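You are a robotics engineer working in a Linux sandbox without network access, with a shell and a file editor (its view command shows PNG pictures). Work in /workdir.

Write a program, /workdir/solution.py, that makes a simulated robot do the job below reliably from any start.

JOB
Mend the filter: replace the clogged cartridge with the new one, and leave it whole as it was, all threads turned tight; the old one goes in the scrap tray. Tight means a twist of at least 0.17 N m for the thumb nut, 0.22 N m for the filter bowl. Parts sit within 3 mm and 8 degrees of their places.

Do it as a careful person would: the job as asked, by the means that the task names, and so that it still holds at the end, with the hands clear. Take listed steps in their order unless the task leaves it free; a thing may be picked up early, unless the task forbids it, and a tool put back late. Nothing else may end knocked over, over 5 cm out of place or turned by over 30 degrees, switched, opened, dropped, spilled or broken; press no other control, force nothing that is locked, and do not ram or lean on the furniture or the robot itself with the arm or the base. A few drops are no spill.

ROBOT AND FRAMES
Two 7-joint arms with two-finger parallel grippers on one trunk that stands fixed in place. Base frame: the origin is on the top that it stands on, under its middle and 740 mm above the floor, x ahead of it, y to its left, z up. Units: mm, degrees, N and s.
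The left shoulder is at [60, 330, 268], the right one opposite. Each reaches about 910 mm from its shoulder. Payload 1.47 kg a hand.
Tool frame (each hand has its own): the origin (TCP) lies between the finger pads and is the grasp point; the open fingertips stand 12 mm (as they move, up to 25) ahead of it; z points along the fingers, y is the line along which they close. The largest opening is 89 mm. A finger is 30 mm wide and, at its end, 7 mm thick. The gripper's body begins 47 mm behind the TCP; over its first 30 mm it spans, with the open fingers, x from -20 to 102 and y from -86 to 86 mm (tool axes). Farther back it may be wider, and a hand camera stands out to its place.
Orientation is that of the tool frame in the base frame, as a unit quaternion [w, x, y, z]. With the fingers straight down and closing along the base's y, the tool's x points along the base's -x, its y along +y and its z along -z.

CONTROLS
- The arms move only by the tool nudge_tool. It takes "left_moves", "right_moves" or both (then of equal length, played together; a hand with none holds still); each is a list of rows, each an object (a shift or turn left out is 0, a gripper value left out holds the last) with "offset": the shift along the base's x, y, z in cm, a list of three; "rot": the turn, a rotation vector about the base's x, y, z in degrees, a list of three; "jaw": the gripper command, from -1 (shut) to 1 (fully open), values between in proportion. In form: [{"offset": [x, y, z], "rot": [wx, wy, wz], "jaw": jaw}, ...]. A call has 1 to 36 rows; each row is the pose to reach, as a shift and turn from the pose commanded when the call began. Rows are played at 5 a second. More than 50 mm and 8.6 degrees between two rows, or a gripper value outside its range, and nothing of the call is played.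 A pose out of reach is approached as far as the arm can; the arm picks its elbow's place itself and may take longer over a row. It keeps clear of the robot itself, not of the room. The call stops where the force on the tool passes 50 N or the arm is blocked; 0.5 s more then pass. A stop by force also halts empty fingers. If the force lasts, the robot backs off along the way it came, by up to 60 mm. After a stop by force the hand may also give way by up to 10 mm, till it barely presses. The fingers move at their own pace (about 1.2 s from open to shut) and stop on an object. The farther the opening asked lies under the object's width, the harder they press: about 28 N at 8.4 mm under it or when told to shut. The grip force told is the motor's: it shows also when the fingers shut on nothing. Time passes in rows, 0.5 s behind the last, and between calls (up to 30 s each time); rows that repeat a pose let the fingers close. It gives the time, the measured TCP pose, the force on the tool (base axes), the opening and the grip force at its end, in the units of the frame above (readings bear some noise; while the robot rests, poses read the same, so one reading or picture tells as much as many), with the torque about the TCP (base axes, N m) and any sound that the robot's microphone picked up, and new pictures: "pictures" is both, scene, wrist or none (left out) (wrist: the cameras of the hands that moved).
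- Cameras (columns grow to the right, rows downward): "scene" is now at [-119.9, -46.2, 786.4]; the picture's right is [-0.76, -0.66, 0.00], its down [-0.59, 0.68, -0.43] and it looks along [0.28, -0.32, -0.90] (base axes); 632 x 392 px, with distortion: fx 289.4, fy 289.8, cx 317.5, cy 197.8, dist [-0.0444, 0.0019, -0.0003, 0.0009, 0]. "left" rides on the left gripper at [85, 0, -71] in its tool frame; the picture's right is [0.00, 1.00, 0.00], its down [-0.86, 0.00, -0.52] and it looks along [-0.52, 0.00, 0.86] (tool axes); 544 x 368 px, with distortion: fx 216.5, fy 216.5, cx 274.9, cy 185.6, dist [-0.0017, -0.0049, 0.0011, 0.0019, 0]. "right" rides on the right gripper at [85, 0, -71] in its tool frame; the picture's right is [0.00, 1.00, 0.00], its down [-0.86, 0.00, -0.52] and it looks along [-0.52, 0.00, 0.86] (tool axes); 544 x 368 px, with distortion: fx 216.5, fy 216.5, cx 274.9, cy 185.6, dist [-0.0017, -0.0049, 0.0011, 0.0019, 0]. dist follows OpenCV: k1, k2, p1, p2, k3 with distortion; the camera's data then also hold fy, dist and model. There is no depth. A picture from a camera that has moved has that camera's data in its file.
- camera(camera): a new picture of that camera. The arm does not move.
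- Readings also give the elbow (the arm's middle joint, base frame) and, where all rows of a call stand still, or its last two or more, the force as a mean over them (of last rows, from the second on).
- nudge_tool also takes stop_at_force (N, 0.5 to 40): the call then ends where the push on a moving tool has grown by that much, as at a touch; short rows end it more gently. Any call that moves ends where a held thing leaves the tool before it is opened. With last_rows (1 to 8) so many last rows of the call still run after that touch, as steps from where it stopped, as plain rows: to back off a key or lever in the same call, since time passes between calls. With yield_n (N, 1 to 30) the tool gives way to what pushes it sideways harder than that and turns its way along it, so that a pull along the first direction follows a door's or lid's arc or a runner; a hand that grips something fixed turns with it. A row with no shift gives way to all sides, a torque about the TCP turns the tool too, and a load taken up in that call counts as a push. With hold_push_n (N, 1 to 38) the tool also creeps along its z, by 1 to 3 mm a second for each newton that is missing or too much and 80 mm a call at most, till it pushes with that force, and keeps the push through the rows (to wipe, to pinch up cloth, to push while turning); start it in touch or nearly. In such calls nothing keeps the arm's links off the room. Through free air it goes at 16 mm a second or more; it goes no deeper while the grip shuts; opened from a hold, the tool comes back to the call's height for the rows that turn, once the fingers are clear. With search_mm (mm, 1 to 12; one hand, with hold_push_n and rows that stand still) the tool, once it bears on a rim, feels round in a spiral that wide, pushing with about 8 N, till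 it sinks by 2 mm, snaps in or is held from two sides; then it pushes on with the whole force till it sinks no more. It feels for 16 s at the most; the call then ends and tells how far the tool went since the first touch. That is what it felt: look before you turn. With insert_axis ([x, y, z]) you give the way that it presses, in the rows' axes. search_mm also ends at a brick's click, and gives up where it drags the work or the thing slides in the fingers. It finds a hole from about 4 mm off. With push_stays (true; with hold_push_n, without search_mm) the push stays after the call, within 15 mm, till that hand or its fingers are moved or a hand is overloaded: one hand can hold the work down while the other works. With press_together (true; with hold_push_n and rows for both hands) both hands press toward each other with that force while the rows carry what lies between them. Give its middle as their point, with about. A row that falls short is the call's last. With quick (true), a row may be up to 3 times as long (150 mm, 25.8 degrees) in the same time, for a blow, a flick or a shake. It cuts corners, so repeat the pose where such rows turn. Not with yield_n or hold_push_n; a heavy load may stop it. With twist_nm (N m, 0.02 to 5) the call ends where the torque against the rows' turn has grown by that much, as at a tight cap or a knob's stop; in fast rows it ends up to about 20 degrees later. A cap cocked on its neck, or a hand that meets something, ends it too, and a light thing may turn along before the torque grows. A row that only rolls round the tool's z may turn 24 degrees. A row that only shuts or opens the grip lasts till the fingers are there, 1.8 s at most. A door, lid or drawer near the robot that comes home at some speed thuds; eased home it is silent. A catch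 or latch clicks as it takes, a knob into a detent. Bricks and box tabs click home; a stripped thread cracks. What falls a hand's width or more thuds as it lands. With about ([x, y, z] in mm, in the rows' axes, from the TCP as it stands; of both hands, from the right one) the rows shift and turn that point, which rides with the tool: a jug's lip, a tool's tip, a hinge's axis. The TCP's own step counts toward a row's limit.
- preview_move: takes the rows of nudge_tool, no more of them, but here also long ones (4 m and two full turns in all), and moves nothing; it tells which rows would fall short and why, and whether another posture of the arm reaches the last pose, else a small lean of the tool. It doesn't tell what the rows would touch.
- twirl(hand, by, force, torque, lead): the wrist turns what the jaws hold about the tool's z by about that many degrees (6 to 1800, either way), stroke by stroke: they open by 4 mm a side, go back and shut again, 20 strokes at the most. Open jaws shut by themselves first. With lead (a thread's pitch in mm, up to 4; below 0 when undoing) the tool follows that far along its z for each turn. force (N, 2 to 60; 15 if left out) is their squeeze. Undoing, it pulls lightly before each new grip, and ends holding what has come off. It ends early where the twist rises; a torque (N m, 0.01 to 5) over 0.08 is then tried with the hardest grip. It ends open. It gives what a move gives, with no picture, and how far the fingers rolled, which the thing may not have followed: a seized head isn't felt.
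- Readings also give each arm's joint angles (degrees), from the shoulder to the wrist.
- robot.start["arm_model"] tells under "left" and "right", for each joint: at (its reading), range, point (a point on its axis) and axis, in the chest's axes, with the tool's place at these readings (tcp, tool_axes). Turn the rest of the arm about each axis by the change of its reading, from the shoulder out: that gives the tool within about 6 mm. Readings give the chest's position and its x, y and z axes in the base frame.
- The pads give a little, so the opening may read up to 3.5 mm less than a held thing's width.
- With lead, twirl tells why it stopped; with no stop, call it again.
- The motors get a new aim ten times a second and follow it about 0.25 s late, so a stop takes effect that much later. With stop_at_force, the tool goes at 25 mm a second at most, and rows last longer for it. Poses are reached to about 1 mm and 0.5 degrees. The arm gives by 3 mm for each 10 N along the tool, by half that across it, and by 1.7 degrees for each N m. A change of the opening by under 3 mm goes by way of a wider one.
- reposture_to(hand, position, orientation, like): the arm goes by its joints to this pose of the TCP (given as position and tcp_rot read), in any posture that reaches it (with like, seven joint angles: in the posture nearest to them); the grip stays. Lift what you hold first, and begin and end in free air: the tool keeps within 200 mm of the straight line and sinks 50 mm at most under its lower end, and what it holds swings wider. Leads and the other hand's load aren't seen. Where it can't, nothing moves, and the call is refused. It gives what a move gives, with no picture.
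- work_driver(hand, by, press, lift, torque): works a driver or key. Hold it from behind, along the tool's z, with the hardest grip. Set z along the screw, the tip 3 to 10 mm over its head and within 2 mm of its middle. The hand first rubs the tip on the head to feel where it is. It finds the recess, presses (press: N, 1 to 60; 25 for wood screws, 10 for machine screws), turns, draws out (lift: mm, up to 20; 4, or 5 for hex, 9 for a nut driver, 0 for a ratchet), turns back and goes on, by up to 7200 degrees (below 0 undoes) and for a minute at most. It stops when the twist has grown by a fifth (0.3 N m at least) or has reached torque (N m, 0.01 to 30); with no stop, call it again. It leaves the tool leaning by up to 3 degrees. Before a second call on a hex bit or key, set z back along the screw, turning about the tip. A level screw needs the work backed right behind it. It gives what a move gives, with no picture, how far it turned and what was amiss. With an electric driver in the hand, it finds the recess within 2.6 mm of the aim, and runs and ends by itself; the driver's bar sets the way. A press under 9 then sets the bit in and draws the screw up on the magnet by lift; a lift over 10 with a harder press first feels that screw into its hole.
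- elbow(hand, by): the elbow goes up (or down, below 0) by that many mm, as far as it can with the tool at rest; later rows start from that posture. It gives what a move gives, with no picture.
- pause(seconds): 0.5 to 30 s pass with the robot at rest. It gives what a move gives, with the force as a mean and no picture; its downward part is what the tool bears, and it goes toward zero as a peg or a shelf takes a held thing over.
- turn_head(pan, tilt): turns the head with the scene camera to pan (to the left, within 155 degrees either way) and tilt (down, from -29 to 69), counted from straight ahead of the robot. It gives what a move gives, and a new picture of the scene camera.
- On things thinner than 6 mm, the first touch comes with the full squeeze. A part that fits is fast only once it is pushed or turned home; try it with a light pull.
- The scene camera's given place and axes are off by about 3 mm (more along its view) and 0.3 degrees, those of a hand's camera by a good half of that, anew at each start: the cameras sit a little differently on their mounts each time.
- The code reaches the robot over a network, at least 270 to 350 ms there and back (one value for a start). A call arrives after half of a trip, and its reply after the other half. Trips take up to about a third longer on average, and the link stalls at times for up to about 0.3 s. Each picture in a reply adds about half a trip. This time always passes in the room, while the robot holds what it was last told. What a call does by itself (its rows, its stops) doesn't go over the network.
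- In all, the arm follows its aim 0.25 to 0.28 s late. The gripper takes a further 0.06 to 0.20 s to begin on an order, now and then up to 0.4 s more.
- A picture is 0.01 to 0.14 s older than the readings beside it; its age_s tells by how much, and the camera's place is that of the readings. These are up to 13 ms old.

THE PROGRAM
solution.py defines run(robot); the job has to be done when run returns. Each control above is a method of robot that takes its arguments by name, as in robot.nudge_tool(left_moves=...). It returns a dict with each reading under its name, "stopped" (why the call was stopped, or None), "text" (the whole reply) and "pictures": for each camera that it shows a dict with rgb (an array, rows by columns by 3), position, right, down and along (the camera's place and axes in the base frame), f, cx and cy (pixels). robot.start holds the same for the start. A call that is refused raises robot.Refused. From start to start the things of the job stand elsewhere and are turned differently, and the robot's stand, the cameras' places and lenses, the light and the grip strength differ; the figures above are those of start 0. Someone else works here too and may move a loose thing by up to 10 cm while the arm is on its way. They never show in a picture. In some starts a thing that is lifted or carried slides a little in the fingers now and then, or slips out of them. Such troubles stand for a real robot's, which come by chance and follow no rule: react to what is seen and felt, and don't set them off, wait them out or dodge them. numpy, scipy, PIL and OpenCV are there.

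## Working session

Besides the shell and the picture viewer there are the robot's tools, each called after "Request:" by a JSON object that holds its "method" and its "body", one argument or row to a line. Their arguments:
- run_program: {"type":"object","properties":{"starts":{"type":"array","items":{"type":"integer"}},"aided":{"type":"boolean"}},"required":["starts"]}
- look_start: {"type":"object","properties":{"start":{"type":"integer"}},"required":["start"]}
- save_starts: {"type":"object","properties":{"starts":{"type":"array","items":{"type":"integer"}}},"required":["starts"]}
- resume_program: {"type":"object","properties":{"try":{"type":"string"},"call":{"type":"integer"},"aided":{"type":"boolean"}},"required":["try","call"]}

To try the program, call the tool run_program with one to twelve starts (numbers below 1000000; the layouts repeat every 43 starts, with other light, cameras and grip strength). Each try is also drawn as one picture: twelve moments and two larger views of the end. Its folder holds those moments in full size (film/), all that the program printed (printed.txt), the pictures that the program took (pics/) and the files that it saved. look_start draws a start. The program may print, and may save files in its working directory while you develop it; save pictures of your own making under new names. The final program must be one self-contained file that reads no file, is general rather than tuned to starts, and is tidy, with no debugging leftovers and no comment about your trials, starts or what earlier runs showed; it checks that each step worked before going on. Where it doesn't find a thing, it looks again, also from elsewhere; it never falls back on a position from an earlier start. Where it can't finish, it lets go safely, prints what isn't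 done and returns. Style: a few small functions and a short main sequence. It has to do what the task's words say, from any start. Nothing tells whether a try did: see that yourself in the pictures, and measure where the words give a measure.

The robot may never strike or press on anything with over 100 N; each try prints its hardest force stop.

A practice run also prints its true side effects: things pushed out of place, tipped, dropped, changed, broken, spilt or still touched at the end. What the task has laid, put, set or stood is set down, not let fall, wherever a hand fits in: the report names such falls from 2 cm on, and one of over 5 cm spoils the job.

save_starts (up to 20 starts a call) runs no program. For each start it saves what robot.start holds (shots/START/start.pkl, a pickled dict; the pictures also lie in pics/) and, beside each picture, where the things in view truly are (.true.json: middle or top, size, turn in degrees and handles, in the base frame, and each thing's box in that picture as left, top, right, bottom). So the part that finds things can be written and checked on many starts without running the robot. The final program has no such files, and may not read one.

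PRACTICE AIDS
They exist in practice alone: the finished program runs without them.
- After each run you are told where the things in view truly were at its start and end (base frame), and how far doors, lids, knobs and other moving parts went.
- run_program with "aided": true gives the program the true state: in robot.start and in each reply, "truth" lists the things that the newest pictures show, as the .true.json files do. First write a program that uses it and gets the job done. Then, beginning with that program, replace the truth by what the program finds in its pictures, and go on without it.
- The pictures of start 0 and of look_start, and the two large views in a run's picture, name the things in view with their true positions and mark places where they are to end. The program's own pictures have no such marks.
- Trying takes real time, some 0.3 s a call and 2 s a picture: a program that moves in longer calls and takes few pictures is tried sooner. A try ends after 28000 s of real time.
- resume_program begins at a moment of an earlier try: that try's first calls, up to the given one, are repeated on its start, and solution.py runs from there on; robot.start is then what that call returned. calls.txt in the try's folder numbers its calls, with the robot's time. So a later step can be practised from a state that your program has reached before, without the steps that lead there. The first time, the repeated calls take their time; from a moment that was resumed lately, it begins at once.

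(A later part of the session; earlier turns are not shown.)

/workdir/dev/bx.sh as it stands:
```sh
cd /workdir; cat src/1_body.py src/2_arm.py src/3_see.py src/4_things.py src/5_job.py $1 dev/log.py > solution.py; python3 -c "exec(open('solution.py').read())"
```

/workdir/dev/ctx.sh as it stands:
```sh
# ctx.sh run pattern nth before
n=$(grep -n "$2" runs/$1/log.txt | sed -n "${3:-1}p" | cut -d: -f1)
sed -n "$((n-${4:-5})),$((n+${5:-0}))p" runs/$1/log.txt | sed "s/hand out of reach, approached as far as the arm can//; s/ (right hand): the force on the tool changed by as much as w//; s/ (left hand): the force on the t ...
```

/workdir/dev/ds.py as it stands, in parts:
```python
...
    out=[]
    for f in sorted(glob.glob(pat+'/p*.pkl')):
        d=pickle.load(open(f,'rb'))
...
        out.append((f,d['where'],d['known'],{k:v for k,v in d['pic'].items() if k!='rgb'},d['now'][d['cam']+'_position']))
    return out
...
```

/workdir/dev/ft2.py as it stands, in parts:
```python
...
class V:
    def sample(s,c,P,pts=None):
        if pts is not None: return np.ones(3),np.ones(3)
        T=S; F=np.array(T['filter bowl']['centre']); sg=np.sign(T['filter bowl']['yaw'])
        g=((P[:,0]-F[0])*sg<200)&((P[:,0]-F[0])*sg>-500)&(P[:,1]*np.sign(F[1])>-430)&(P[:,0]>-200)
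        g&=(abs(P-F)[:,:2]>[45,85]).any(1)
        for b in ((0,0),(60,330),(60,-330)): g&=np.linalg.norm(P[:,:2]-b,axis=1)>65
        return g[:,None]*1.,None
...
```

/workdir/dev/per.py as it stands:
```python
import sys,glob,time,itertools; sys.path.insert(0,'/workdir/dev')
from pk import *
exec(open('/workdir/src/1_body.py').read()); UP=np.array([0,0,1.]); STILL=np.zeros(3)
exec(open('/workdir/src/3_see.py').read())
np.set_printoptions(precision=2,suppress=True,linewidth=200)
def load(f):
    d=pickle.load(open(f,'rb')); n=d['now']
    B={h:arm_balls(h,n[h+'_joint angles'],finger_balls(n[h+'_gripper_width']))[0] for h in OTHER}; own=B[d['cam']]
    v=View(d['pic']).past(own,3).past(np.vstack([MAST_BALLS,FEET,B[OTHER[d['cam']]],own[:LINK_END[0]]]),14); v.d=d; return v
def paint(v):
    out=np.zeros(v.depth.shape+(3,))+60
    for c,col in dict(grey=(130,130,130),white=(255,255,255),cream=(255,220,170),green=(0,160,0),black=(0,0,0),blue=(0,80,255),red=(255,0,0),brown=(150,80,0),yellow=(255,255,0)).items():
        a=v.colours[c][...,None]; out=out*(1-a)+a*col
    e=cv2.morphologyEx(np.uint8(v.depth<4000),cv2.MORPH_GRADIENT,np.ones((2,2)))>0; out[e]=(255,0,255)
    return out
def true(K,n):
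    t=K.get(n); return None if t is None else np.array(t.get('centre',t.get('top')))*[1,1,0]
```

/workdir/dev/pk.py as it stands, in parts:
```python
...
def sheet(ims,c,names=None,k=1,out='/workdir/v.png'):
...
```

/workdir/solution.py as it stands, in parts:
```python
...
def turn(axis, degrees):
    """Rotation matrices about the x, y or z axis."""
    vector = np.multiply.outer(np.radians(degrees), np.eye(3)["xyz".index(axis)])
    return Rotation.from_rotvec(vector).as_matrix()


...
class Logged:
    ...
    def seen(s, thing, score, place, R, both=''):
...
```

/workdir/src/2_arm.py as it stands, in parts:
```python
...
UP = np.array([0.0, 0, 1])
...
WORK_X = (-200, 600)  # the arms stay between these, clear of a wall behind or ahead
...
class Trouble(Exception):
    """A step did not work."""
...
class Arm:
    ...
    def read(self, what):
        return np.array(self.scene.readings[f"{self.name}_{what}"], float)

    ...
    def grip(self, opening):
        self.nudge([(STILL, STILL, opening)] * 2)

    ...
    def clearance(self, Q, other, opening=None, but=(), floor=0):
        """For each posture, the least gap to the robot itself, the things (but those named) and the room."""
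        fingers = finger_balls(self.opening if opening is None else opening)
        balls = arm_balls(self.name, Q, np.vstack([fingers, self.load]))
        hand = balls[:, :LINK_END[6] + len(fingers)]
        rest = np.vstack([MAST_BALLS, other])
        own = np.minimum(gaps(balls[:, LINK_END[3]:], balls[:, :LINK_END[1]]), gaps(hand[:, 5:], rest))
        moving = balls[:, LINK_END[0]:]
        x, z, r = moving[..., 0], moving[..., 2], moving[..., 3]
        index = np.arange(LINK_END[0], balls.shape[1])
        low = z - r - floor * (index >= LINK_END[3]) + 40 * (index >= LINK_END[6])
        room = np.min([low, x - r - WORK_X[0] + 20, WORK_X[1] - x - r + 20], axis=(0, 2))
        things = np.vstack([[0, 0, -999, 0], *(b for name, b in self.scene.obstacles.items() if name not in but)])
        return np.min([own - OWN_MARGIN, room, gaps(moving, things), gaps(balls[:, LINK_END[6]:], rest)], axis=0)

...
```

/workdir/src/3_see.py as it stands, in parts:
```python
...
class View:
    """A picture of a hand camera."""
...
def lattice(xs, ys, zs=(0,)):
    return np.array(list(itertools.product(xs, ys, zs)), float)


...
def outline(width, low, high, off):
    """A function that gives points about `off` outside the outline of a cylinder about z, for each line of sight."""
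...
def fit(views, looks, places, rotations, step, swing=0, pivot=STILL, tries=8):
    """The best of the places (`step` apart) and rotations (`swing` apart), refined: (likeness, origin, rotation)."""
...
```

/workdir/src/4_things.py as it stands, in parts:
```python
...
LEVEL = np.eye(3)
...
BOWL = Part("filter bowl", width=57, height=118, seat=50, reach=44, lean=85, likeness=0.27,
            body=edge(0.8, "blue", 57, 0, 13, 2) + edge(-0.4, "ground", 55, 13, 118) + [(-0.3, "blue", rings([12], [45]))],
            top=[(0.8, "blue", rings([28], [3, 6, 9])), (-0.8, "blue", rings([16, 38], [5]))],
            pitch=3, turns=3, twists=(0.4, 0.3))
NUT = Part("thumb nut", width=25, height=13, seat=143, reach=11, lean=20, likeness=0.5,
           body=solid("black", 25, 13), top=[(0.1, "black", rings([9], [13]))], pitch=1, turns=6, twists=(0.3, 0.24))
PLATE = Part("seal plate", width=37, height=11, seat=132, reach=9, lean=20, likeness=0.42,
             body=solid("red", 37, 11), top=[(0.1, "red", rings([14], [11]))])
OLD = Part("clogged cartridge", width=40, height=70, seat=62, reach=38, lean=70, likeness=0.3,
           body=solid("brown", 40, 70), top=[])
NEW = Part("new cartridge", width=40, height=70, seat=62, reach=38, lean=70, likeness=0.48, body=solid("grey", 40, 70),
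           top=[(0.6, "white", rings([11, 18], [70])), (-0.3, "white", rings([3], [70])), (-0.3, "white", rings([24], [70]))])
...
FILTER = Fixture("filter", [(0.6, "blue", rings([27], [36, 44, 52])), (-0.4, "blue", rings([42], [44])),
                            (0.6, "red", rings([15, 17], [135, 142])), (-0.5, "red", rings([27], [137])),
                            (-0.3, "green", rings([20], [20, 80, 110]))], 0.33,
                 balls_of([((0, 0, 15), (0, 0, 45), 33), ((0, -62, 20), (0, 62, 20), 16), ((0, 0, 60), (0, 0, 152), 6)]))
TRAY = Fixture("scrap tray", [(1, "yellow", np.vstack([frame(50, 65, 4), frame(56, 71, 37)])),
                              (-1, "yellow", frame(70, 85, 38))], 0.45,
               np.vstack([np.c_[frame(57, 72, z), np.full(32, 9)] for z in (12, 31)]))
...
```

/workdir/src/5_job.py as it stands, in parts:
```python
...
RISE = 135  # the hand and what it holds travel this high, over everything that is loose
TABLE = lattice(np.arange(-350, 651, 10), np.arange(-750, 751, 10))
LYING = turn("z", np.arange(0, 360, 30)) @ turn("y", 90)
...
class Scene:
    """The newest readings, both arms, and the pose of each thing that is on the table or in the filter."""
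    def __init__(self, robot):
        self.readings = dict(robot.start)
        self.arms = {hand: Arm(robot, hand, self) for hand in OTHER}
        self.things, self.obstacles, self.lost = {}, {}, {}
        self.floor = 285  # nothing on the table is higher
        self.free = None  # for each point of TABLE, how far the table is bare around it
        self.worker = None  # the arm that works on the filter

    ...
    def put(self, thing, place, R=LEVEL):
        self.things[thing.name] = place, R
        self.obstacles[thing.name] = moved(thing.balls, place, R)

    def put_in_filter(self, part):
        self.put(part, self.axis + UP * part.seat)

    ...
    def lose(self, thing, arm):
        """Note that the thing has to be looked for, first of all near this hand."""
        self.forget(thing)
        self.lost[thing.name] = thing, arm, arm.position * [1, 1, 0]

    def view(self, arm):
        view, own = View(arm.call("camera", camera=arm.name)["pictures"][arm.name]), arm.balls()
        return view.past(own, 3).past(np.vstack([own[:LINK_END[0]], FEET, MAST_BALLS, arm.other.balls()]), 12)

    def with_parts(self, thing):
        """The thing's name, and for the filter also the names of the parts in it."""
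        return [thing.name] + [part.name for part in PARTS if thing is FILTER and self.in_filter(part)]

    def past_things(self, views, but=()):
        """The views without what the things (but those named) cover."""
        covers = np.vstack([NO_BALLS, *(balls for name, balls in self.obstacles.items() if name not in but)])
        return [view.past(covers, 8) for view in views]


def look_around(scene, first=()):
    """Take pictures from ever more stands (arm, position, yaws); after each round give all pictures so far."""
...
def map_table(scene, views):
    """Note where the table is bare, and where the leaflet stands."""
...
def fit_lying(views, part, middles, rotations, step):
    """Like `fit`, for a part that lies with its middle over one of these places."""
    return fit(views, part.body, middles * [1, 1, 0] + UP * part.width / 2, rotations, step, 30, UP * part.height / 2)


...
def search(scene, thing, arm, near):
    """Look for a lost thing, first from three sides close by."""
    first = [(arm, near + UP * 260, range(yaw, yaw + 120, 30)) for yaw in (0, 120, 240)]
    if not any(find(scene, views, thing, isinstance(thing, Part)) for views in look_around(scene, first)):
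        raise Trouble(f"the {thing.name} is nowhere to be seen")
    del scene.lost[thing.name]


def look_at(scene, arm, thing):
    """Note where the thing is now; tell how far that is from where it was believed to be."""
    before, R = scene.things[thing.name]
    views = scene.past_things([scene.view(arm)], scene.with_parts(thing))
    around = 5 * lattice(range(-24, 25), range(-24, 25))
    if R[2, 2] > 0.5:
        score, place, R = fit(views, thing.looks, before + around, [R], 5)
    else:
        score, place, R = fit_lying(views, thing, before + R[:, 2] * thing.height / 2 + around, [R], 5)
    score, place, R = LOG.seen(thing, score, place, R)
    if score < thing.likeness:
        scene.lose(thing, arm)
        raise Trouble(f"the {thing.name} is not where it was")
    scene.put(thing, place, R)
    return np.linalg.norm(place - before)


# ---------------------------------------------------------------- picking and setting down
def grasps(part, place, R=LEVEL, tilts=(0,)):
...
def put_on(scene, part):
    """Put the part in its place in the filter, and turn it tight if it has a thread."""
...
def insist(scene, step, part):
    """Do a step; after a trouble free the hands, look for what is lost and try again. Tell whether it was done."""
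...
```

```bash
cd /workdir; grep "TROUBLE\|^fetch\|^spot\|seen thumb" runs/033_start54/log.txt | cut -c1-170; sh dev/ctx.sh 033_start54 TROUBLE 1 8 2 200; for d in runs/033_start*; do echo -n "$d: "; grep -A1 " twirl\| bears<" $d/log.txt | grep -o "'torque': [0-9.]*\|rose\|thumb([^)]*)\|filte([^)]*)" | sed "s/'torque': //; s/.*\(y[-0-9]*\) t.*/\1/" | tr '\n' ' '; grep -c TROUBLE $d/log.txt; done
```

```text
spot filter bowl [-130. -220.    0.] 24 23 2
spot thumb nut [180. -40.   0.] 39 33 1
seen thumb nut 0.84 [178.8 -41.2   6.5]   err [-1.2 -1.2] tilt 0 
spot seal plate [ 180. -240.    0.] 29 19 1
spot clogged cartridge [160.  80.   0.] 37 28 2
fetch clogged cartridge right 27.0 45 [  33.    34.1   63.8   97.4  147.4  -69.4 -115. ]
fetch new cartridge left 28.9 45 [ 85.5   4.8  -0.5 117.5   0.   57.7  85. ]
fetch seal plate left 9.0 45 [ 86.6  25.3 -10.1  94.8   5.   60.3  95. ]
fetch thumb nut left 23.8 45 [-38.   26.1 113.8 138.1 -28.8  56.7  75. ]
seen thumb nut 0.85 [179.4 -41.2   6.5]   err [-0.6 -1.2] tilt 0 
TROUBLE the thumb nut is not in the left hand
seen thumb nut 0.67 [  62.5 -122.5    6.5]  [67. 56.] err [-3.5 -0.5] tilt 90 BAD
fetch thumb nut left 13.2 0 [ 87.2   9.   -6.8 117.4  20.3  65.4  50. ]
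seen thumb nut 0.64 [  60.6 -121.9    6.5]   err [-5.4  0.1] tilt 90 BAD
spot thumb nut [ 160. -200.    0.] 44 28 1
seen thumb nut 0.70 [ 161.9 -201.2    6.5]   err [-4.1 -1.2] tilt 90 BAD
fetch thumb nut left 24.3 45 [ 94.2  17.8 -16.7 106.2   6.   56.8 115. ]
seen thumb nut 0.61 [ 165.6 -199.4    6.5]   err [-0.4  0.6] tilt 90 BAD
TROUBLE the thumb nut is not in the left hand
TROUBLE the fingers missed the thumb nut
seen thumb nut 0.73 [-200.  -148.8    6.5]  [73. 65.] err [-3.   0.2] tilt 90 BAD
fetch thumb nut left -11.1 0 [ 57.4  32.1  61.6 107.9  -9.8  54.3 100. ]
TROUBLE the left hand has no room for the next step
fetch thumb nut left -11.1 0 [ 57.4  32.1  61.6 107.9  -9.8  54.3 100. ]
TROUBLE the left hand has no room for the next step
fetch thumb nut left -11.1 0 [ 57.4  32.1  61.6 107.9  -9.8  54.3 100. ]
TROUBLE the left hand has no room for the next step
379 t919 l pick<fetch [179.8 -41.4 27.6] yaw25 tilt0 F [-0.2 0.3 -0.6] Tz 0.0 w 39.0 0.0 q [320.0, -70.0]
380 t921 l grip<shut_on<pick<fetch [179.7 -41.5 27.5] yaw25 tilt0 F [ 0.1 0.1 -0.1] Tz 0.0 w 24.7 28.1 q [320.0, -70.0]
381 t925 l pick<fetch [179.4 -41.2 163.6] yaw25 tilt0 F [ 1.2 -0.8 0. ] Tz 0.01 w 24.7 27.9 q [270.0, -120.0]
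382 camera left peek<pick<fetch<put_on thumb(180,-41,142 y-91 t0)
 in hand thumb nut [ 0.6 -0. 1.2] tilt 0
over thumb nut left [19.4, 24.8, 24.0, 26.3]
383 t934 l slide<follow<travel<hover [102.4 -85.5 174.9] yaw-54 tilt6 F [-0.6 -0.1 -0.6] Tz -0.01 w 24.7 27.4 q [200.0, -180.0]
384 t937 l slide<follow<travel<hover [ 48.4 -122.6 206.8] yaw-120 tilt5 F [ 0. -0.1 -0.6] Tz 0.02 w 0.0 23.0 q [28, 5, 64, 117, -4, 66, -25] STOP 11 (left hand): the held thing left the tool; the comm
TROUBLE the thumb nut is not in the left hand
385 t939 l grip<let_go<retreat<insist [ 49.4 -121.9 207. ] yaw-120 tilt5 F [ 0.1 -0.1 -0. ] Tz 0.01 w 41.2 0.1 q [190.0, -200.0]
386 t941 l grip<look_around<<genexpr><search [ 49.4 -121.9 206.9] yaw-120 tilt5 F [ 0.1 0.1 -0.2] Tz -0.01 w 88.9 0.0 q [190.0, -200.0]
runs/033_start45: 0.3 rose y129 0.3 rose y127 0.4 rose y-106 0.4 rose y-108 1
runs/033_start47: 0.3 rose y86 0.3 rose y80 0.4 rose y-127 0.4 rose y-128 0
runs/033_start48: 0.3 rose y-175 0.3 rose 0.4 rose y-109 0.4 rose y-111 0
runs/033_start50: 0.3 rose y-152 0.3 rose y-156 0.4 rose y40 0.4 rose y38 2
runs/033_start53: 0.3 rose y-165 0.3 rose y-167 0.4 rose y-144 0.4 rose y-146 0
runs/033_start54: 6
runs/033_start56: 0.3 rose y-161 0.3 y-168 0.24 rose 0.4 rose y134 0.4 rose y133 1
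runs/033_start59: 0.3 rose y24 0.3 rose y23 0.4 rose y70 0.4 rose y69 1
runs/033_start60: 0.3 rose y-104 0.3 rose y-106 0.4 rose y-44 0.4 rose y-45 0
runs/033_start61: 0.3 rose y-151 0.3 rose y-158 0.4 rose y45 0.4 rose y43 1
runs/033_start64: 0.3 rose y40 0.3 rose y42 0.4 rose y50 0.4 rose y49 1
runs/033_start65: 0.3 rose y162 0.3 rose y158 0.4 rose y-154 0.4 rose 0
```

View /workdir/runs/033_start54/film.png

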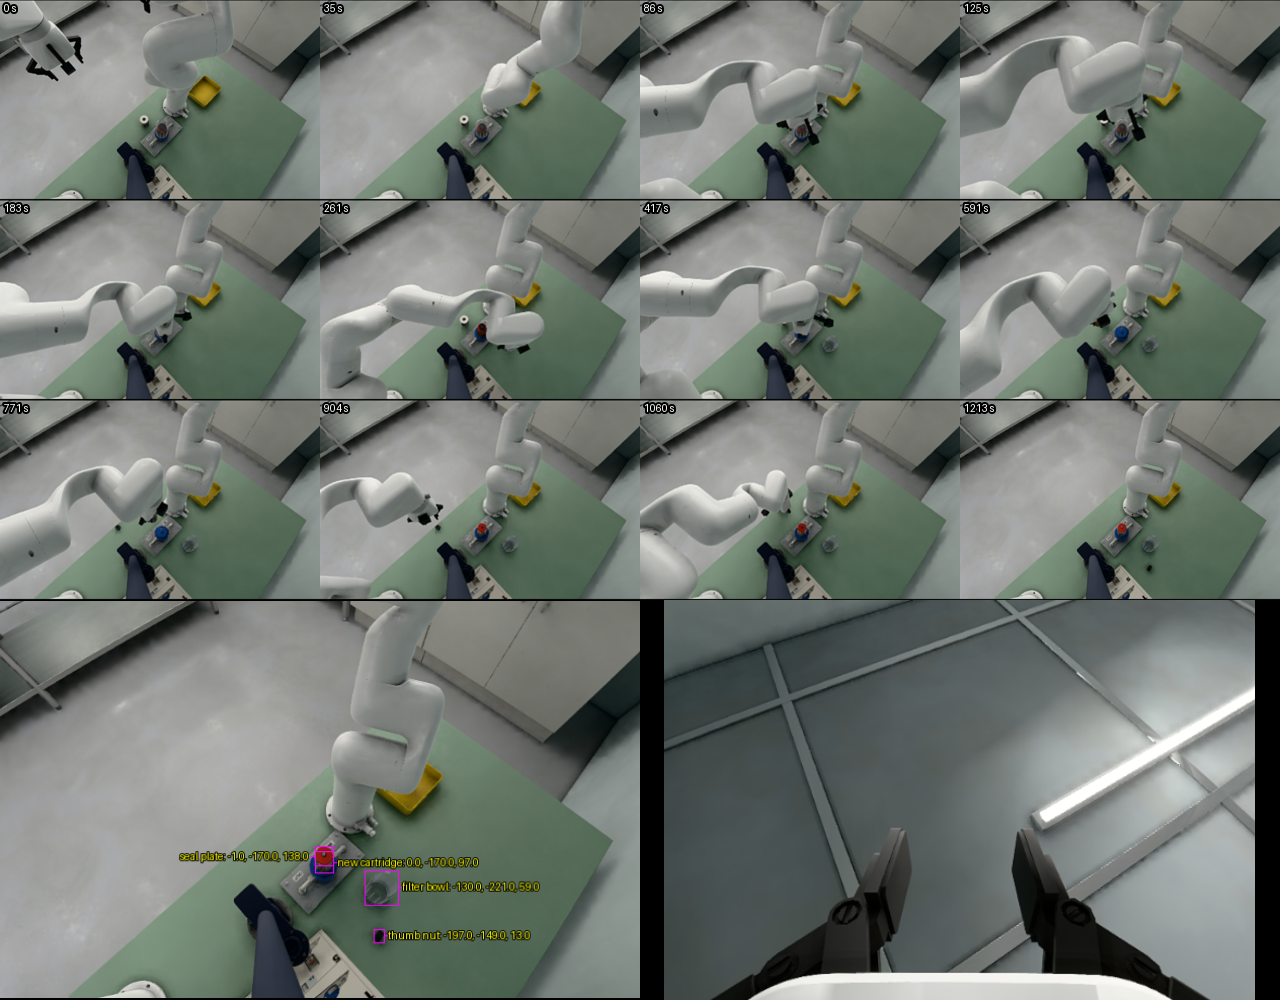

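```bash
cd /workdir; for s in 45 50 56 59 61 64; do echo "== $s"; grep -B1 -A12 TROUBLE runs/033_start$s/log.txt | grep "TROUBLE\|^seen\|STOP" | sed 's/  */ /g' | cut -c1-150; done; grep -n "view<" runs/033_start54/log.txt | tail -14 | cut -c1-120; cat dev/pk.py
```

```text
== 45
TROUBLE the fingers missed the new cartridge
== 50
282 t660 l slide<move<pick<fetch [471.5 111.3 137.4] yaw-155 tilt0 F [0.6 0.2 0.7] Tz -0.01 w 0.0 22.4 q STOP 10 (left hand): the held thing left the 
TROUBLE the left hand stopped 54 mm short (stopped in row 10 (left hand): the held thing left the tool; the commanded pose is now the measured one)
TROUBLE the new cartridge does not go onto the filter
414 t1079 r slide<stand<set_aside<retreat [221. 99.9 61.5] yaw140 tilt0 F [-0.5 0.2 0.3] Tz -0.01 w 38.2 26.5 q {'stop_at_force': 3} STOP 15 (right ha
== 56
TROUBLE the fingers missed the new cartridge
== 59
TROUBLE the fingers missed the seal plate
== 61
TROUBLE the fingers missed the clogged cartridge
== 64
TROUBLE the fingers missed the thumb nut
336:297 camera right view<look_at<stand<scrap 
348:307 camera left view<look_at<pick<fetch 
386:337 camera left view<look_at<pick<fetch 
429:372 camera left view<look_at<pick<fetch scrap(0,-500,4 y90 t0)
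451:390 camera left view<look_around<<genexpr><search thumb(66,-122,13 y104 t90)
456:395 camera left view<look_around<<genexpr><search 
461:400 camera left view<look_around<<genexpr><search 
466:403 camera left view<look_at<pick<fetch scrap(0,-500,20 y90 t0)
478:412 camera left view<set_aside<fetch<put_on thumb(166,-200,143 y127 t90)
487:419 camera left view<look_at<stand<set_aside thumb(166,-200,12 y126 t90)
492:422 camera left view<look_at<pick<fetch 
541:464 camera left view<look_around<<genexpr><search thumb(-197,-149,13 y96 t90)
546:469 camera left view<look_around<<genexpr><search 
551:474 camera left view<look_around<<genexpr><search 
import sys,cv2,numpy as np,pickle
# pk.py cols scale pkl-files...  (sheet of logged pictures)
def sheet(ims,c,names=None,k=1,out='/workdir/v.png'):
    L=[]
    for i,im in enumerate(ims):
        if im.ndim==2: im=np.dstack([im]*3)
        im=cv2.resize(np.ascontiguousarray(im[...,::-1]).astype(np.uint8),(int(ims[0].shape[1]*k),int(ims[0].shape[0]*k)),interpolation=cv2.INTER_AREA if k<1 else cv2.INTER_CUBIC)
        if names: cv2.putText(im,names[i],(3,14),0,.5,(0,0,255),1)
        L.append(im)
    while len(L)%c: L.append(L[0]*0)
    cv2.imwrite(out,np.vstack([np.hstack(L[i:i+c]) for i in range(0,len(L),c)]))
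if __name__=='__main__':
    fs=sys.argv[3:]
    sheet([pickle.load(open(f,'rb'))['pic']['rgb'] for f in fs],int(sys.argv[1]),[f.replace('runs/','')[:-4] for f in fs],float(sys.argv[2]))
```

```bash
cd /workdir; grep -h TROUBLE runs/033_start*/log.txt | sort | uniq -c | cut -c1-100; python3 - <<'E'
import pickle,numpy as np,cv2,sys
sys.path.insert(0,'dev')
from pk import sheet
ims=[];names=[]
for c in (372,390,395,400,403,419,422,464,469,474):
    d=pickle.load(open(f'runs/033_start54/p{c}l.pkl','rb')); p=d['pic']; t=d['known']['thumb nut']
    v=np.array(t['centre'])-p['position']; z=v@p['along']; u=p['cx']+p['f']*(v@p['right'])/z; w=p['cy']+p['f']*(v@p['down'])/z
    ims.append(cv2.getRectSubPix(p['rgb'],(56,56),(float(u),float(w)))); names.append(f"{c} t{t['tilt']} d{np.linalg.norm(v):.0f}")
sheet(ims,5,names,4)
E
sh dev/ctx.sh 033_start50 TROUBLE 2 16 3 170
```

```text
      1 TROUBLE the fingers missed the clogged cartridge
      2 TROUBLE the fingers missed the new cartridge
      1 TROUBLE the fingers missed the seal plate
      2 TROUBLE the fingers missed the thumb nut
      3 TROUBLE the left hand has no room for the next step
      1 TROUBLE the left hand stopped 54 mm short (stopped in row 10 (left hand): the held thing lef
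      1 TROUBLE the new cartridge does not go onto the filter
      2 TROUBLE the thumb nut is not in the left hand
 in hand new cartridge [-0.3 0.1 5.6] tilt 1
398 t1006 r lower_onto<put_on<insist [100.7 170. 123.3] yaw161 tilt1 F [ 0. -1.6 7.3] Tz -0.03 w 38.2 26.9 q [60, 15, 27, 118, -10, 49, -68] {'hold_push_n': 8, 'search_mm
399 camera right peek<lower_onto<put_on<insist new c(101,170,97 y-94 t0)
 in hand new cartridge [ 0. -0.1 5.4] tilt 0
400 t1008 r slide<lower_onto<put_on<insist [100.5 169.8 123.4] yaw161 tilt1 F [-0.2 0.3 1.2] Tz 0.02 w 38.2 26.8 q {saf: 3} STOP 4 (right hand): the force on the tool cha
401 camera right peek<lower_onto<put_on<insist 
 in hand new cartridge [-0.1 0.2 5.5] tilt 0
402 t1026 r lower_onto<put_on<insist [101.5 168.6 123.6] yaw164 tilt1 F [-0.8 -0.5 7.5] Tz -0.02 w 38.2 26.6 q [57, 14, 29, 120, -9, 47, -72] {'hold_push_n': 8, 'search_m
403 camera right peek<lower_onto<put_on<insist new c(101,169,98 y-91 t2)
 in hand new cartridge [ 0.4 -0.2 4.7] tilt 2
404 t1028 r slide<lower_onto<put_on<insist [101.6 168.5 123.7] yaw164 tilt1 F [-1.9 0.4 0.7] Tz 0.02 w 38.2 25.8 q {saf: 3} STOP 4 (right hand): the force on the tool cha
405 camera right peek<lower_onto<put_on<insist 
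 in hand new cartridge [ 0.5 -0.3 4.8] tilt 2
406 t1046 r lower_onto<put_on<insist [100. 169.7 122.9] yaw165 tilt1 F [-0.3 -0.8 7.4] Tz -0.02 w 38.2 26.6 q [57, 15, 30, 118, -12, 49, -71] {'hold_push_n': 8, 'search_m
407 camera right peek<lower_onto<put_on<insist new c(100,170,97 y-90 t0)
 in hand new cartridge [0.6 0.2 5. ] tilt 0
TROUBLE the new cartridge does not go onto the filter
408 t1053 r slide<retreat<insist [ 98.8 167.8 255.8] yaw166 tilt1 F [ 0.3 0.5 -0.4] Tz 0.0 w 38.2 26.6 q {saf: 12} [250.0, -100.0]
spot new cartridge [220. 100. 0.] 36 27 1
409 t1063 r slide<follow<travel<hover [160.6 140.3 224. ] yaw153 tilt0 F [ 0.3 -0.5 0.5] Tz 0.0 w 38.2 26.2 q [250.0, -100.0]
```

View /workdir/v.png

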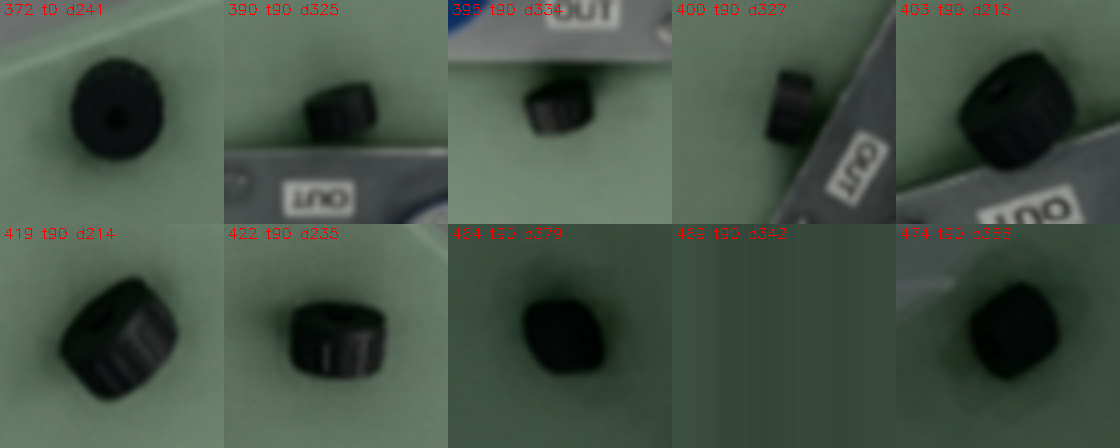

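```bash
cd /workdir; export OMP_NUM_THREADS=1; cat > dev/evN.py <<'E'
import pickle,sys,glob
src=''.join(open(f'/workdir/src/{n}.py').read() for n in ('1_body','2_arm','3_see','4_things','5_job')); exec(src)
np.set_printoptions(precision=2,suppress=True,linewidth=200)
def load(f):
    d=pickle.load(open(f,'rb')); return View(d['pic']), d['known']
def test(files,part,body):
    vs=[load(f) for f in files]; t=vs[0][1][part.name]; c=np.array(t['centre'])*[1,1,0]; views=[v for v,_ in vs]
    near=c+3*lattice(range(-5,6),range(-5,6))+[1,1,0]
    up=fit(views,body,near,[LEVEL],3)
    ly=fit(views,body,near+UP*part.width/2,LYING,3,30,UP*part.height/2)
    return t['tilt'],up[0],ly[0]
def sol(colour,w,h,i,o):
    def e(weight,colour): return [(weight,colour,outline(w,0,h,-i)),(-weight,colour,outline(w,0,h,o))]
    return e(.65,colour)+e(-.35,'ground')
R='runs/033_start54/p%dl.pkl'
sets=[[R%372],[R%390,R%395,R%400],[R%403],[R%419],[R%422],[R%464,R%469,R%474]]
for i,o in ((3,4),(2,3),(1.5,2.5),(1,2)):
    print(i,o,*[np.array(test(s,NUT,sol('black',25,13,i,o))) for s in sets])
E
python3 dev/evN.py; cat dev/ds.py | head -40
```

```text
3 4 [0.   0.76 0.65] [90.    0.58  0.58] [90.    0.56  0.67] [90.    0.61  0.78] [90.    0.53  0.74] [90.    0.66  0.65]
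2 3 [0.   0.7  0.55] [90.    0.46  0.48] [90.    0.48  0.64] [90.    0.48  0.72] [90.    0.45  0.67] [90.    0.55  0.56]
1.5 2.5 [0.   0.65 0.46] [90.    0.38  0.41] [90.    0.42  0.61] [90.    0.42  0.67] [90.    0.41  0.6 ] [90.    0.49  0.49]
1 2 [0.   0.55 0.34] [90.    0.29  0.32] [90.    0.34  0.56] [90.    0.35  0.57] [90.    0.37  0.48] [90.    0.41  0.4 ]
import sys; sys.path.insert(0,'/workdir/dev')
from per import *
exec(open('/workdir/src/4_things.py').read())
PARTS={p.name:p for p in (BOWL,NUT,PLATE,OLD,NEW)}
def proj(pic,p):
    K=np.array([[pic['f'],0,pic['cx']],[0,pic['f'],pic['cy']],[0,0,1]]); a=K@np.array([pic['right'],pic['down'],pic['along']])@(p-np.array(pic['position']))
    return a[:2]/a[2],a[2]
def index(pat='runs/0[1-9][0-9]_start*'):
    out=[]
    for f in sorted(glob.glob(pat+'/p*.pkl')):
        d=pickle.load(open(f,'rb'))
        if not isinstance(d,dict) or 'known' not in d or 'where' not in d or d['cam']=='scene' or 'left_position' not in d['now']: continue
        out.append((f,d['where'],d['known'],{k:v for k,v in d['pic'].items() if k!='rgb'},d['now'][d['cam']+'_position']))
    return out
if __name__=='__main__':
    I=index(); pickle.dump(I,open('dev/index.pkl','wb'))
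    import collections; print(len(I),collections.Counter(w for _,w,*_ in I).most_common(20))
```

```bash
cd /workdir; export OMP_NUM_THREADS=1; cat > dev/evN2.py <<'E'
exec(open('/workdir/dev/evN.py').read().split("def sol(")[0])
import re
rows={NUT.name:[],PLATE.name:[]}
for run in sorted(glob.glob(sys.argv[1])):
    L=open(run+'/log.txt').read().splitlines()
    for a,b in zip(L,L[1:]):
        m=re.match(r'(\d+) camera (\w)\w+ view<look_at',a); n=re.match(r'seen (thumb nut|seal plate)',b)
        if m and n:
            part=NUT if n[1]==NUT.name else PLATE
            t=test([f'{run}/p{int(m[1]):03d}{m[2]}.pkl'],part,part.body)
            rows[part.name].append(t)
for k,v in rows.items():
    v=np.array(v); flat=(v[:,0]<20)|(v[:,0]>160)
    print(k,len(v),'flat: lying-standing',np.percentile(v[flat,2]-v[flat,1],[0,50,90,100]),'edge',v[~flat,2]-v[~flat,1])
E
python3 dev/evN2.py 'runs/023_start*' & python3 dev/evN2.py 'runs/033_start*'; wait
cat > dev/evT.py <<'E'
exec(open('/workdir/dev/evN.py').read().split("def test(")[0])
for run in sorted(glob.glob('runs/0[23]3_start*')):
    views=[]
    for f in sorted(glob.glob(run+'/p0[0-6]*.pkl')):
        d=pickle.load(open(f,'rb'))
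        if 'survey' in d['where']: views.append(View(d['pic']))
    green = np.max([view.sample("green", TABLE)[0] for view in views], axis=0).reshape(101, 151) > 0.7
    green = cv2.morphologyEx(np.uint8(green), cv2.MORPH_OPEN, np.ones((3, 3)))
    free = 10 * cv2.distanceTransform(np.pad(green, 1), cv2.DIST_L2, 5)[1:-1, 1:-1].ravel()
    b=TABLE[free>30]; print(run[5:],len(views),b.min(0)[:2],b.max(0)[:2],end=' | ')
E
python3 dev/evT.py
```

```text
thumb nut 27 flat: lying-standing [-0.13 -0.05 -0.02  0.04] edge []
seal plate 25 flat: lying-standing [-0.22 -0.19 -0.16 -0.15] edge []
thumb nut 28 flat: lying-standing [-0.13 -0.07 -0.03 -0.01] edge [0.11 0.17 0.21]
seal plate 25 flat: lying-standing [-0.23 -0.19 -0.16 -0.13] edge []
023_start0 4 [-320. -720.] [180. 400.] | 023_start1 4 [-320. -390.] [320. 720.] | 023_start12 4 [-320. -720.] [320. 350.] | 023_start14 4 [ -10. -350.] [500. 720.] | 023_start15 4 [   0. -720.] [500. 390.] | 023_start19 4 [ -10. -720.] [500. 390.] | 023_start20 4 [ -10. -720.] [500. 390.] | 023_start24 4 [-260. -720.] [370. 350.] | 023_start3 4 [ -70. -400.] [500. 720.] | 023_start6 4 [-320. -720.] [180. 400.] | 023_start8 4 [-320. -390.] [320. 720.] | 023_start9 4 [-320. -720.] [180. 400.] | 033_start45 4 [-320. -390.] [320. 720.] | 033_start47 4 [-320. -720.] [180. 400.] | 033_start48 4 [-120. -720.] [490. 350.] | 033_start50 4 [ -70. -400.] [500. 720.] | 033_start53 4 [-320. -720.] [270. 400.] | 033_start54 4 [-320. -720.] [180. 400.] | 033_start56 4 [-320. -380.] [320. 720.] | 033_start59 4 [ -10. -720.] [500. 390.] | 033_start60 4 [ -70. -400.] [500. 720.] | 033_start61 4 [ -70. -400.] [490. 720.] | 033_start64 4 [ -10. -720.] [500. 390.] | 033_start65 4 [-320. -390.] [320. 720.] | 
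```

```bash
cd /workdir; grep -h "grip<shut_on" runs/033_start54/log.txt | tail -7 | cut -c1-130; cat runs/023_start*/log.txt runs/033_start*/log.txt runs/032_start*/log.txt | grep "grip<shut_on\|slide<follow" | sed 's/.* w \([0-9.]*\) \([0-9.]*\).*/\1 \2/' | python3 -c "
import sys,numpy as np
w=np.array([[float(x) for x in l.split()] for l in sys.stdin]); w=w[w[:,1]>15,0]
for a,b in((18,31),(31,38),(38,46),(50,62)): v=w[(w>a)&(w<b)]; print(a,b,len(v),np.percentile(v,[0,.5,50,99,99.8,100]))"; sh dev/ctx.sh 033_start54 "TROUBLE" 2 8 1 170
```

```text
345 t842 l grip<shut_on<pick<fetch [ 180.2 -241.4   25.5] yaw65 tilt0 F [-0.1  0.2  0.1] Tz 0.0 w 35.9 27.7 q      [170.0, -60.0]
377 t916 l grip<shut_on<pick<fetch [180.4 -41.3  26.3] yaw-65 tilt0 F [0.1 0.  0.3] Tz -0.01 w 25.0 27.8 q      [230.0, -160.0]
380 t921 l grip<shut_on<pick<fetch [179.7 -41.5  27.5] yaw25 tilt0 F [ 0.1  0.1 -0.1] Tz 0.0 w 24.7 28.1 q      [320.0, -70.0]
408 t1002 l grip<shut_on<pick<fetch [  68.7 -125.3   29.6] yaw-20 tilt20 F [-0.1  0.1  0. ] Tz 0.01 w 26.4 28.5 q      [270.0, -14
427 t1054 l grip<shut_on<pick<fetch [ 164.4 -199.2   26.8] yaw-5 tilt0 F [ 0.2 -0.1 -0.1] Tz 0.03 w 26.5 28.0 q      [100.0, -130.
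430 t1060 l grip<shut_on<pick<fetch [ 165.1 -199.8   27. ] yaw85 tilt0 F [-0.2  0.2  0.1] Tz 0.0 w 25.4 27.9 q      [190.0, -40.0]
459 t1137 l grip<shut_on<unscrew<take_off [  -0.2 -169.9  169.3] yaw85 tilt0 F [-0.2  0.   0.2] Tz 0.01 w 5.5 27.9 q      [30.0, -
18 31 984 [23.5 23.7 24.3 25.4 26.4 26.5]
31 38 311 [35.3   35.3   36.5   37.    37.038 37.1  ]
38 46 509 [38.2 38.2 39.3 40.2 40.3 40.3]
50 62 833 [55.6    55.8    56.6    57.1    57.1336 57.2   ]
442 t1097 l slide<follow<travel<hover [ -1. -171.5 420.3] yaw160 tilt0 F [ 0.8 -0.8 0.1] Tz -0.02 w 25.4 28.0 q [100.0, -270.0]
443 t1100 l slide<follow<travel<hover [ 0.2 -187.5 312.1] yaw160 tilt1 F [-0.2 0.8 -0.1] Tz -0.01 w 25.4 28.4 q [110.0, -270.0]
444 t1103 l slide<follow<travel<hover [ -1.7 -169.7 203. ] yaw160 tilt0 F [-0.6 0. 0.8] Tz -0.02 w 25.1 27.8 q [110.0, -110.0]
445 t1105 l roll<to_axis<lower_onto<put_on [ -1.4 -170.6 204.1] yaw-125 tilt0 F [-0.1 0.2 -0.2] Tz 0.0 w 25.1 27.8 q [190.0, -40.0]
446 t1106 l to_axis<lower_onto [ 0.9 -170.5 202.2] yaw-125 tilt0 F [ 0.2 1. -0.9] Tz 0.03 w 25.1 28.4 q [190.0, -40.0]
447 camera left peek<lower_onto<put_on<insist thumb(0,-171,187 y-85 t89)
 in hand thumb nut [ 1. 0.4 -5.2] tilt 89
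448 t1112 l slide<lower_onto<put_on<insist [ 1.3 -170.3 180.8] yaw-125 tilt0 F [ 0.4 0.2 -0.3] Tz 0.04 w 13.0 27.9 q {saf: 3} STOP 24 (left hand): the force on the tool c
TROUBLE the thumb nut is not in the left hand
449 t1114 l grip<let_go<retreat<insist [ 1.2 -170.4 180.9] yaw-125 tilt0 F [0.2 0.1 0. ] Tz -0.01 w 40.8 0.1 q [41, 18, 60, 113, -18, 59, -16] {'heard': 'thud'} [190.0, -
```

```bash
cd /workdir; python3 - <<'E'
s=open('src/5_job.py').read()
a=s.index('def look_at('); b=s.index('# ---------------------------------------------------------------- picking')
s=s[:a]+'''def flat_or_on_edge(views, part, place, R):
    """Fit a low part anew both ways, since from afar they look much alike."""
    near = (place + R[:, 2] * part.height / 2) * [1, 1, 0] + 3 * lattice(range(-5, 6), range(-5, 6))
    flat = fit(views, part.body, near, [LEVEL], 3)
    rotations = LYING[:6] if R[2, 2] > 0.5 else turn("z", np.arange(-60, 91, 30)) @ R
    on_edge = fit_lying(views, part, near, rotations, 3)
    return on_edge if on_edge[0] > flat[0] + 0.07 * (R[2, 2] > 0.5) else flat


def look_at(scene, arm, thing):
    """Note where the thing is now; tell how far that is from where it was believed to be."""
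    before, was = scene.things[thing.name]
    views = scene.past_things([scene.view(arm)], scene.with_parts(thing))
    around = 5 * lattice(range(-24, 25), range(-24, 25))
    if was[2, 2] > 0.5:
        score, place, R = fit(views, thing.looks, before + around, [was], 5)
    else:
        score, place, R = fit_lying(views, thing, before + was[:, 2] * thing.height / 2 + around, [was], 5)
    if thing in (NUT, PLATE):
        score, place, R = flat_or_on_edge(views, thing, place, R)
    score, place, R = LOG.seen(thing, score, place, R)
    if score < thing.likeness:
        scene.lose(thing, arm)
        raise Trouble(f"the {thing.name} is not where it was")
    scene.put(thing, place, R)
    return np.linalg.norm(place - before) + 20 * np.linalg.norm(R[:, 2] - was[:, 2])


'''+s[b:]
s=s.replace('''    del scene.lost[thing.name]
''','''    del scene.lost[thing.name]
    if scene.place(thing)[0] < scene.rear + 100:  # where the table is bare there is no wall
        scene.rear = min(scene.rear, TABLE[scene.free > 30, 0].min())
''')
s=s.replace('''        self.free = None''','''        self.rear = WORK_X[0]
        self.free = None''')
open('src/5_job.py','w').write(s)
s=open('src/2_arm.py').read()
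s=s.replace('x - r - WORK_X[0] + 20','x - r - self.scene.rear + 20')
open('src/2_arm.py','w').write(s)
s=open('src/4_things.py').read()
s=s.replace('reach=11, lean=20, likeness=0.5,','reach=11, lean=20, likeness=0.45,')
open('src/4_things.py','w').write(s)
E
cat > dev/x7.py <<'E'


def run(robot):
    scene = Scene(robot)
    arm = scene.arms['left']; scene.worker = arm
    here = arm.position
    scene.floor = RISE
    scene.put(FILTER, np.array([0., -170, 0])); scene.put(TRAY, np.array([0., -500, 0])); scene.put(OLD, np.array([0., -500, 4]))
    scene.put(BOWL, np.array([-130., -221, 0])); scene.put_in_filter(NEW); scene.put_in_filter(PLATE)
    arm.grip(40)
    views = next(look_around(scene)); map_table(scene, views)
    scene.lose(NUT, arm); scene.lost[NUT.name] = NUT, arm, here * [1, 1, 0]
    def step(scene, part):
        for lost in list(scene.lost.values()): search(scene, *lost)
        put_on(scene, part)
    print(insist(scene, step, NUT))
E
sh dev/bx.sh dev/x7.py; python3 -c "
exec(open('solution.py').read()); print(FILTER in (NUT, PLATE), TRAY in (NUT,PLATE))"
```

```text
False False
```

Request:
{"method": "resume_program", "body": {
  "try": "runs/033_start54",
  "call": 385,
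  "aided": true
}}

```text
start 54: the program ran to its end; ended at 1018 s after 45 calls; force stops 0; side effects: none; picture: runs/034_start54/film.png
truly, at the start (base frame, mm): new cartridge middle [101.0, -153.0, 35.0], turned -53.0 degrees; seal plate middle [0.0, -170.0, 137.0], turned 90.0 degrees; thumb nut middle [0.0, -170.0, 149.0], turned 90.0 degrees; filter bowl middle [0.0, -170.0, 109.0], turned 90.0 degrees; clogged cartridge middle [0.0, -170.0, 97.0], turned 90.0 degrees; scrap tray top [0.0, -500.0, 4.0], turned 90.0 degrees
truly, at the end (base frame, mm): new cartridge middle [1.0, -170.0, 97.0], turned -119.0 degrees; seal plate middle [0.0, -170.0, 138.0], turned 81.0 degrees; thumb nut middle [78.0, -99.0, 13.0], turned -175.0 degrees; filter bowl middle [-129.0, -221.0, 59.0], turned -39.0 degrees; leaflet middle [-173.0, 148.0, 133.0], turned 86.0 degrees
False
```

```bash
cd /workdir; grep "TROUBLE\|^fetch\|^spot\|^seen\|thumb(" runs/034_start54/log.txt | cut -c1-170
```

```text
6 camera left view<look_around new c(1,-170,97 y-119 t0) seal (0,-170,138 y81 t0) thumb(78,-99,13 y-175 t90) filte(-129,-221,59 y-39 t0) clogg(0,-499,39 y-85 t0) scrap(0,
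seen leaflet 0.78 [-157.5  155.6    0. ]   err [15.5  7.6] tilt 0 
seen thumb nut 0.62 [ 75.6 -99.4  12.5] lying [56. 62.] err [-2.4 -0.4] tilt 90 
fetch thumb nut left -30.0 0 [80.8 24.2  9.8 94.7 -4.6 93.5  0. ]
TROUBLE the left hand has no room for the next step
fetch thumb nut left -30.0 0 [80.8 24.2  9.8 94.7 -4.6 93.5  0. ]
TROUBLE the left hand has no room for the next step
fetch thumb nut left -30.0 0 [80.8 24.2  9.8 94.7 -4.6 93.5  0. ]
TROUBLE the left hand has no room for the next step
fetch thumb nut left -30.0 0 [80.8 24.2  9.8 94.7 -4.6 93.5  0. ]
TROUBLE the left hand has no room for the next step
fetch thumb nut left -30.0 0 [80.8 24.2  9.8 94.7 -4.6 93.5  0. ]
TROUBLE the left hand has no room for the next step
fetch thumb nut left -30.0 0 [80.8 24.2  9.8 94.7 -4.6 93.5  0. ]
TROUBLE the left hand has no room for the next step
```

```bash
cd /workdir; cat dev/ly.py; sed -n 1,60p dev/ft2.py | cut -c1-220
```

```text
import sys,time; sys.path.insert(0,'/workdir/dev')
import types
a=sys.argv; sys.argv=a[:1]
exec(open('/workdir/dev/ft2.py').read())
globals().update({k:G[k] for k in G if k not in('LOG','run','fit') and not k.startswith('_')})
class Q(L):
    def say(s,*a): pass
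G['LOG']=Q()
rng=np.random.default_rng(1)
for s in map(int,a[1:]):
    r=F2(s,G); S=truth(s); sc=Scene(r); survey(sc,None); sc.worker.other.park()
    for k in range(8):
        part=[BOWL,NEW][k%2]; old=sc.things[part.name]; sc.forget(part)
        pts=TABLE[(sc.free>40)&(np.linalg.norm(TABLE-sc.axis,axis=1)<300)]; m=pts[rng.integers(len(pts))]+UP*part.width/2
        R=LYING[rng.integers(12)]; sc.put(part,m-R[:,2]*part.height/2,R)
        t=time.time(); pl=grasp_plan(sc,sc.worker,part,0)
        if pl.q is None: print(s,part.name,m,'none'); continue
        arm=pl.arm; r.set(arm.name,pl.q); sc.readings.update(r.now); arm.slide(pl.p,pl.R); r.now[arm.name+'_gripper_width']=part.width; sc.readings.update(r.now)
        take_hold(sc,arm,part); p2,spot=free_spot(sc,arm,sc.worker,0)
        print(s,part.name[:6],m,'axis',R[:2,2],arm.name[0],'clear %.0f tilt %.0f'%(pl.clear,arm.tilt),np.round(pl.q).astype(int),'| spot',spot,'%.0f'%p2.clear,np.round(p2.q).astype(int) if p2.q is not None else None,'%.0fs'%(time.time()-t))
        arm.held,arm.load=None,NO_BALLS; sc.put(part,*old); r.set(arm.name,PARK); sc.readings.update(r.now)
"""Offline run of solution.py with a kinematic fake and stubbed sight: checks planning and typos."""
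import sys,time,os; sys.path.insert(0,'/workdir/dev')
from fake import *
G={}; exec(open('/workdir/solution.py').read(),G); globals().update({k:G[k] for k in ('TABLE','FILTER','TRAY','NEW','OLD','PLATE','NUT','BOWL','CARD','UP','turn','cv2')})
class F2(Fake):
    def nudge_tool(s,left_moves=None,right_moves=None,**k):
        h='left' if left_moves else 'right'; rows=left_moves or right_moves
        prev=np.zeros(6)
        for r in rows:
            cur=np.r_[np.array(r['offset'])*10,r['rot']]; d=cur-prev; prev=cur
            assert np.linalg.norm(d[:3])<=50 and np.linalg.norm(d[3:])<=(24 if np.linalg.norm(d[3:5])<1e-6 else 8.6),d
        names=[];fr=sys._getframe(1);part=None
        while fr:
            names.append(fr.f_code.co_name); part=part or fr.f_locals.get('part'); fr=fr.f_back
        stop=None
        if 'held_fast' in names:
            s.k=getattr(s,'k',0)+1
            if 'start_thread' in names or s.k%3: return dict(s.now,stopped='force',pictures={})
        elif 'twist_nm' in k and 'hold_push_n' not in k:
            s.j=getattr(s,'j',0)+1
            if k['twist_nm']>.1 or s.j%3==0: return dict(s.now,stopped='the torque grew',pictures={})
        elif k.get('stop_at_force')==3 and 'move' not in names:
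            back=12 if 'stand' in names else 8
            if not {'lower_onto','stand'}&set(names) or np.linalg.norm(np.diff([r['offset'] for r in rows[:2]],axis=0))<.2:
                rows=[dict(rows[-1],offset=list(np.array(rows[-1]['offset'])+[0,0,back/10]))]; stop='force'
        r=super().nudge_tool(**{h+'_moves':rows})
        if s.now[h+'_gripper_width']<1 and part: s.now[h+'_gripper_width']=part.width-.5
        pass
        return dict(s.now,stopped=stop,pictures={})
class V:
    def sample(s,c,P,pts=None):
        if pts is not None: return np.ones(3),np.ones(3)
        T=S; F=np.array(T['filter bowl']['centre']); sg=np.sign(T['filter bowl']['yaw'])
        g=((P[:,0]-F[0])*sg<200)&((P[:,0]-F[0])*sg>-500)&(P[:,1]*np.sign(F[1])>-430)&(P[:,0]>-200)
        g&=(abs(P-F)[:,:2]>[45,85]).any(1)
        for b in ((0,0),(60,330),(60,-330)): g&=np.linalg.norm(P[:,:2]-b,axis=1)>65
        return g[:,None]*1.,None
    def past(s,b,m): return s
class L:
    def say(s,*a):
        if a[0] in ('spot','fetch','over','TROUBLE'): print('  ',*[x[:5] if i==1 and isinstance(x,str) else np.round(x).astype(int).tolist() if isinstance(x,np.ndarray) else x for i,x in enumerate(a)],end=';')
    def peek(s,a): pass
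    def note_trouble(s,a): pass
    def seen(s,t,sc,p,R,b=''): return sc,p,R
def fit(views,looks,places,rots,step,swing=0,*a):
    if len(views)==1: return 1,places[len(places)//2],rots[0]
    F=np.array(S['filter bowl']['centre'])*[1,1,0]
    if looks is CARD.looks: return (1,np.array(S['leaflet']['centre'])*[1,1,0],turn('z',S['leaflet']['yaw'])) if 'leaflet' in S else (0,None,None)
    return 1,(F if looks is FILTER.looks else F+[0,-330*np.sign(S['filter bowl']['yaw']),0] if looks is TRAY.looks else np.array(S['new cartridge']['centre'])*[1,1,0]),np.eye(3)
G['LOG']=L(); G['fit']=fit; G['Scene'].view=lambda s,a:V()
for s in map(int,sys.argv[1:]):
    r=F2(s,G); S=truth(s); t=time.time()
    try: G['real_run'](r)
    except G['Trouble'] as e:
        import traceback; print('TROUBLE',e,[f.name for f in traceback.extract_tb(e.__traceback__)])
    print('\n',s,'calls',r.n,'cpu',round(time.time()-t,1),flush=True)
```

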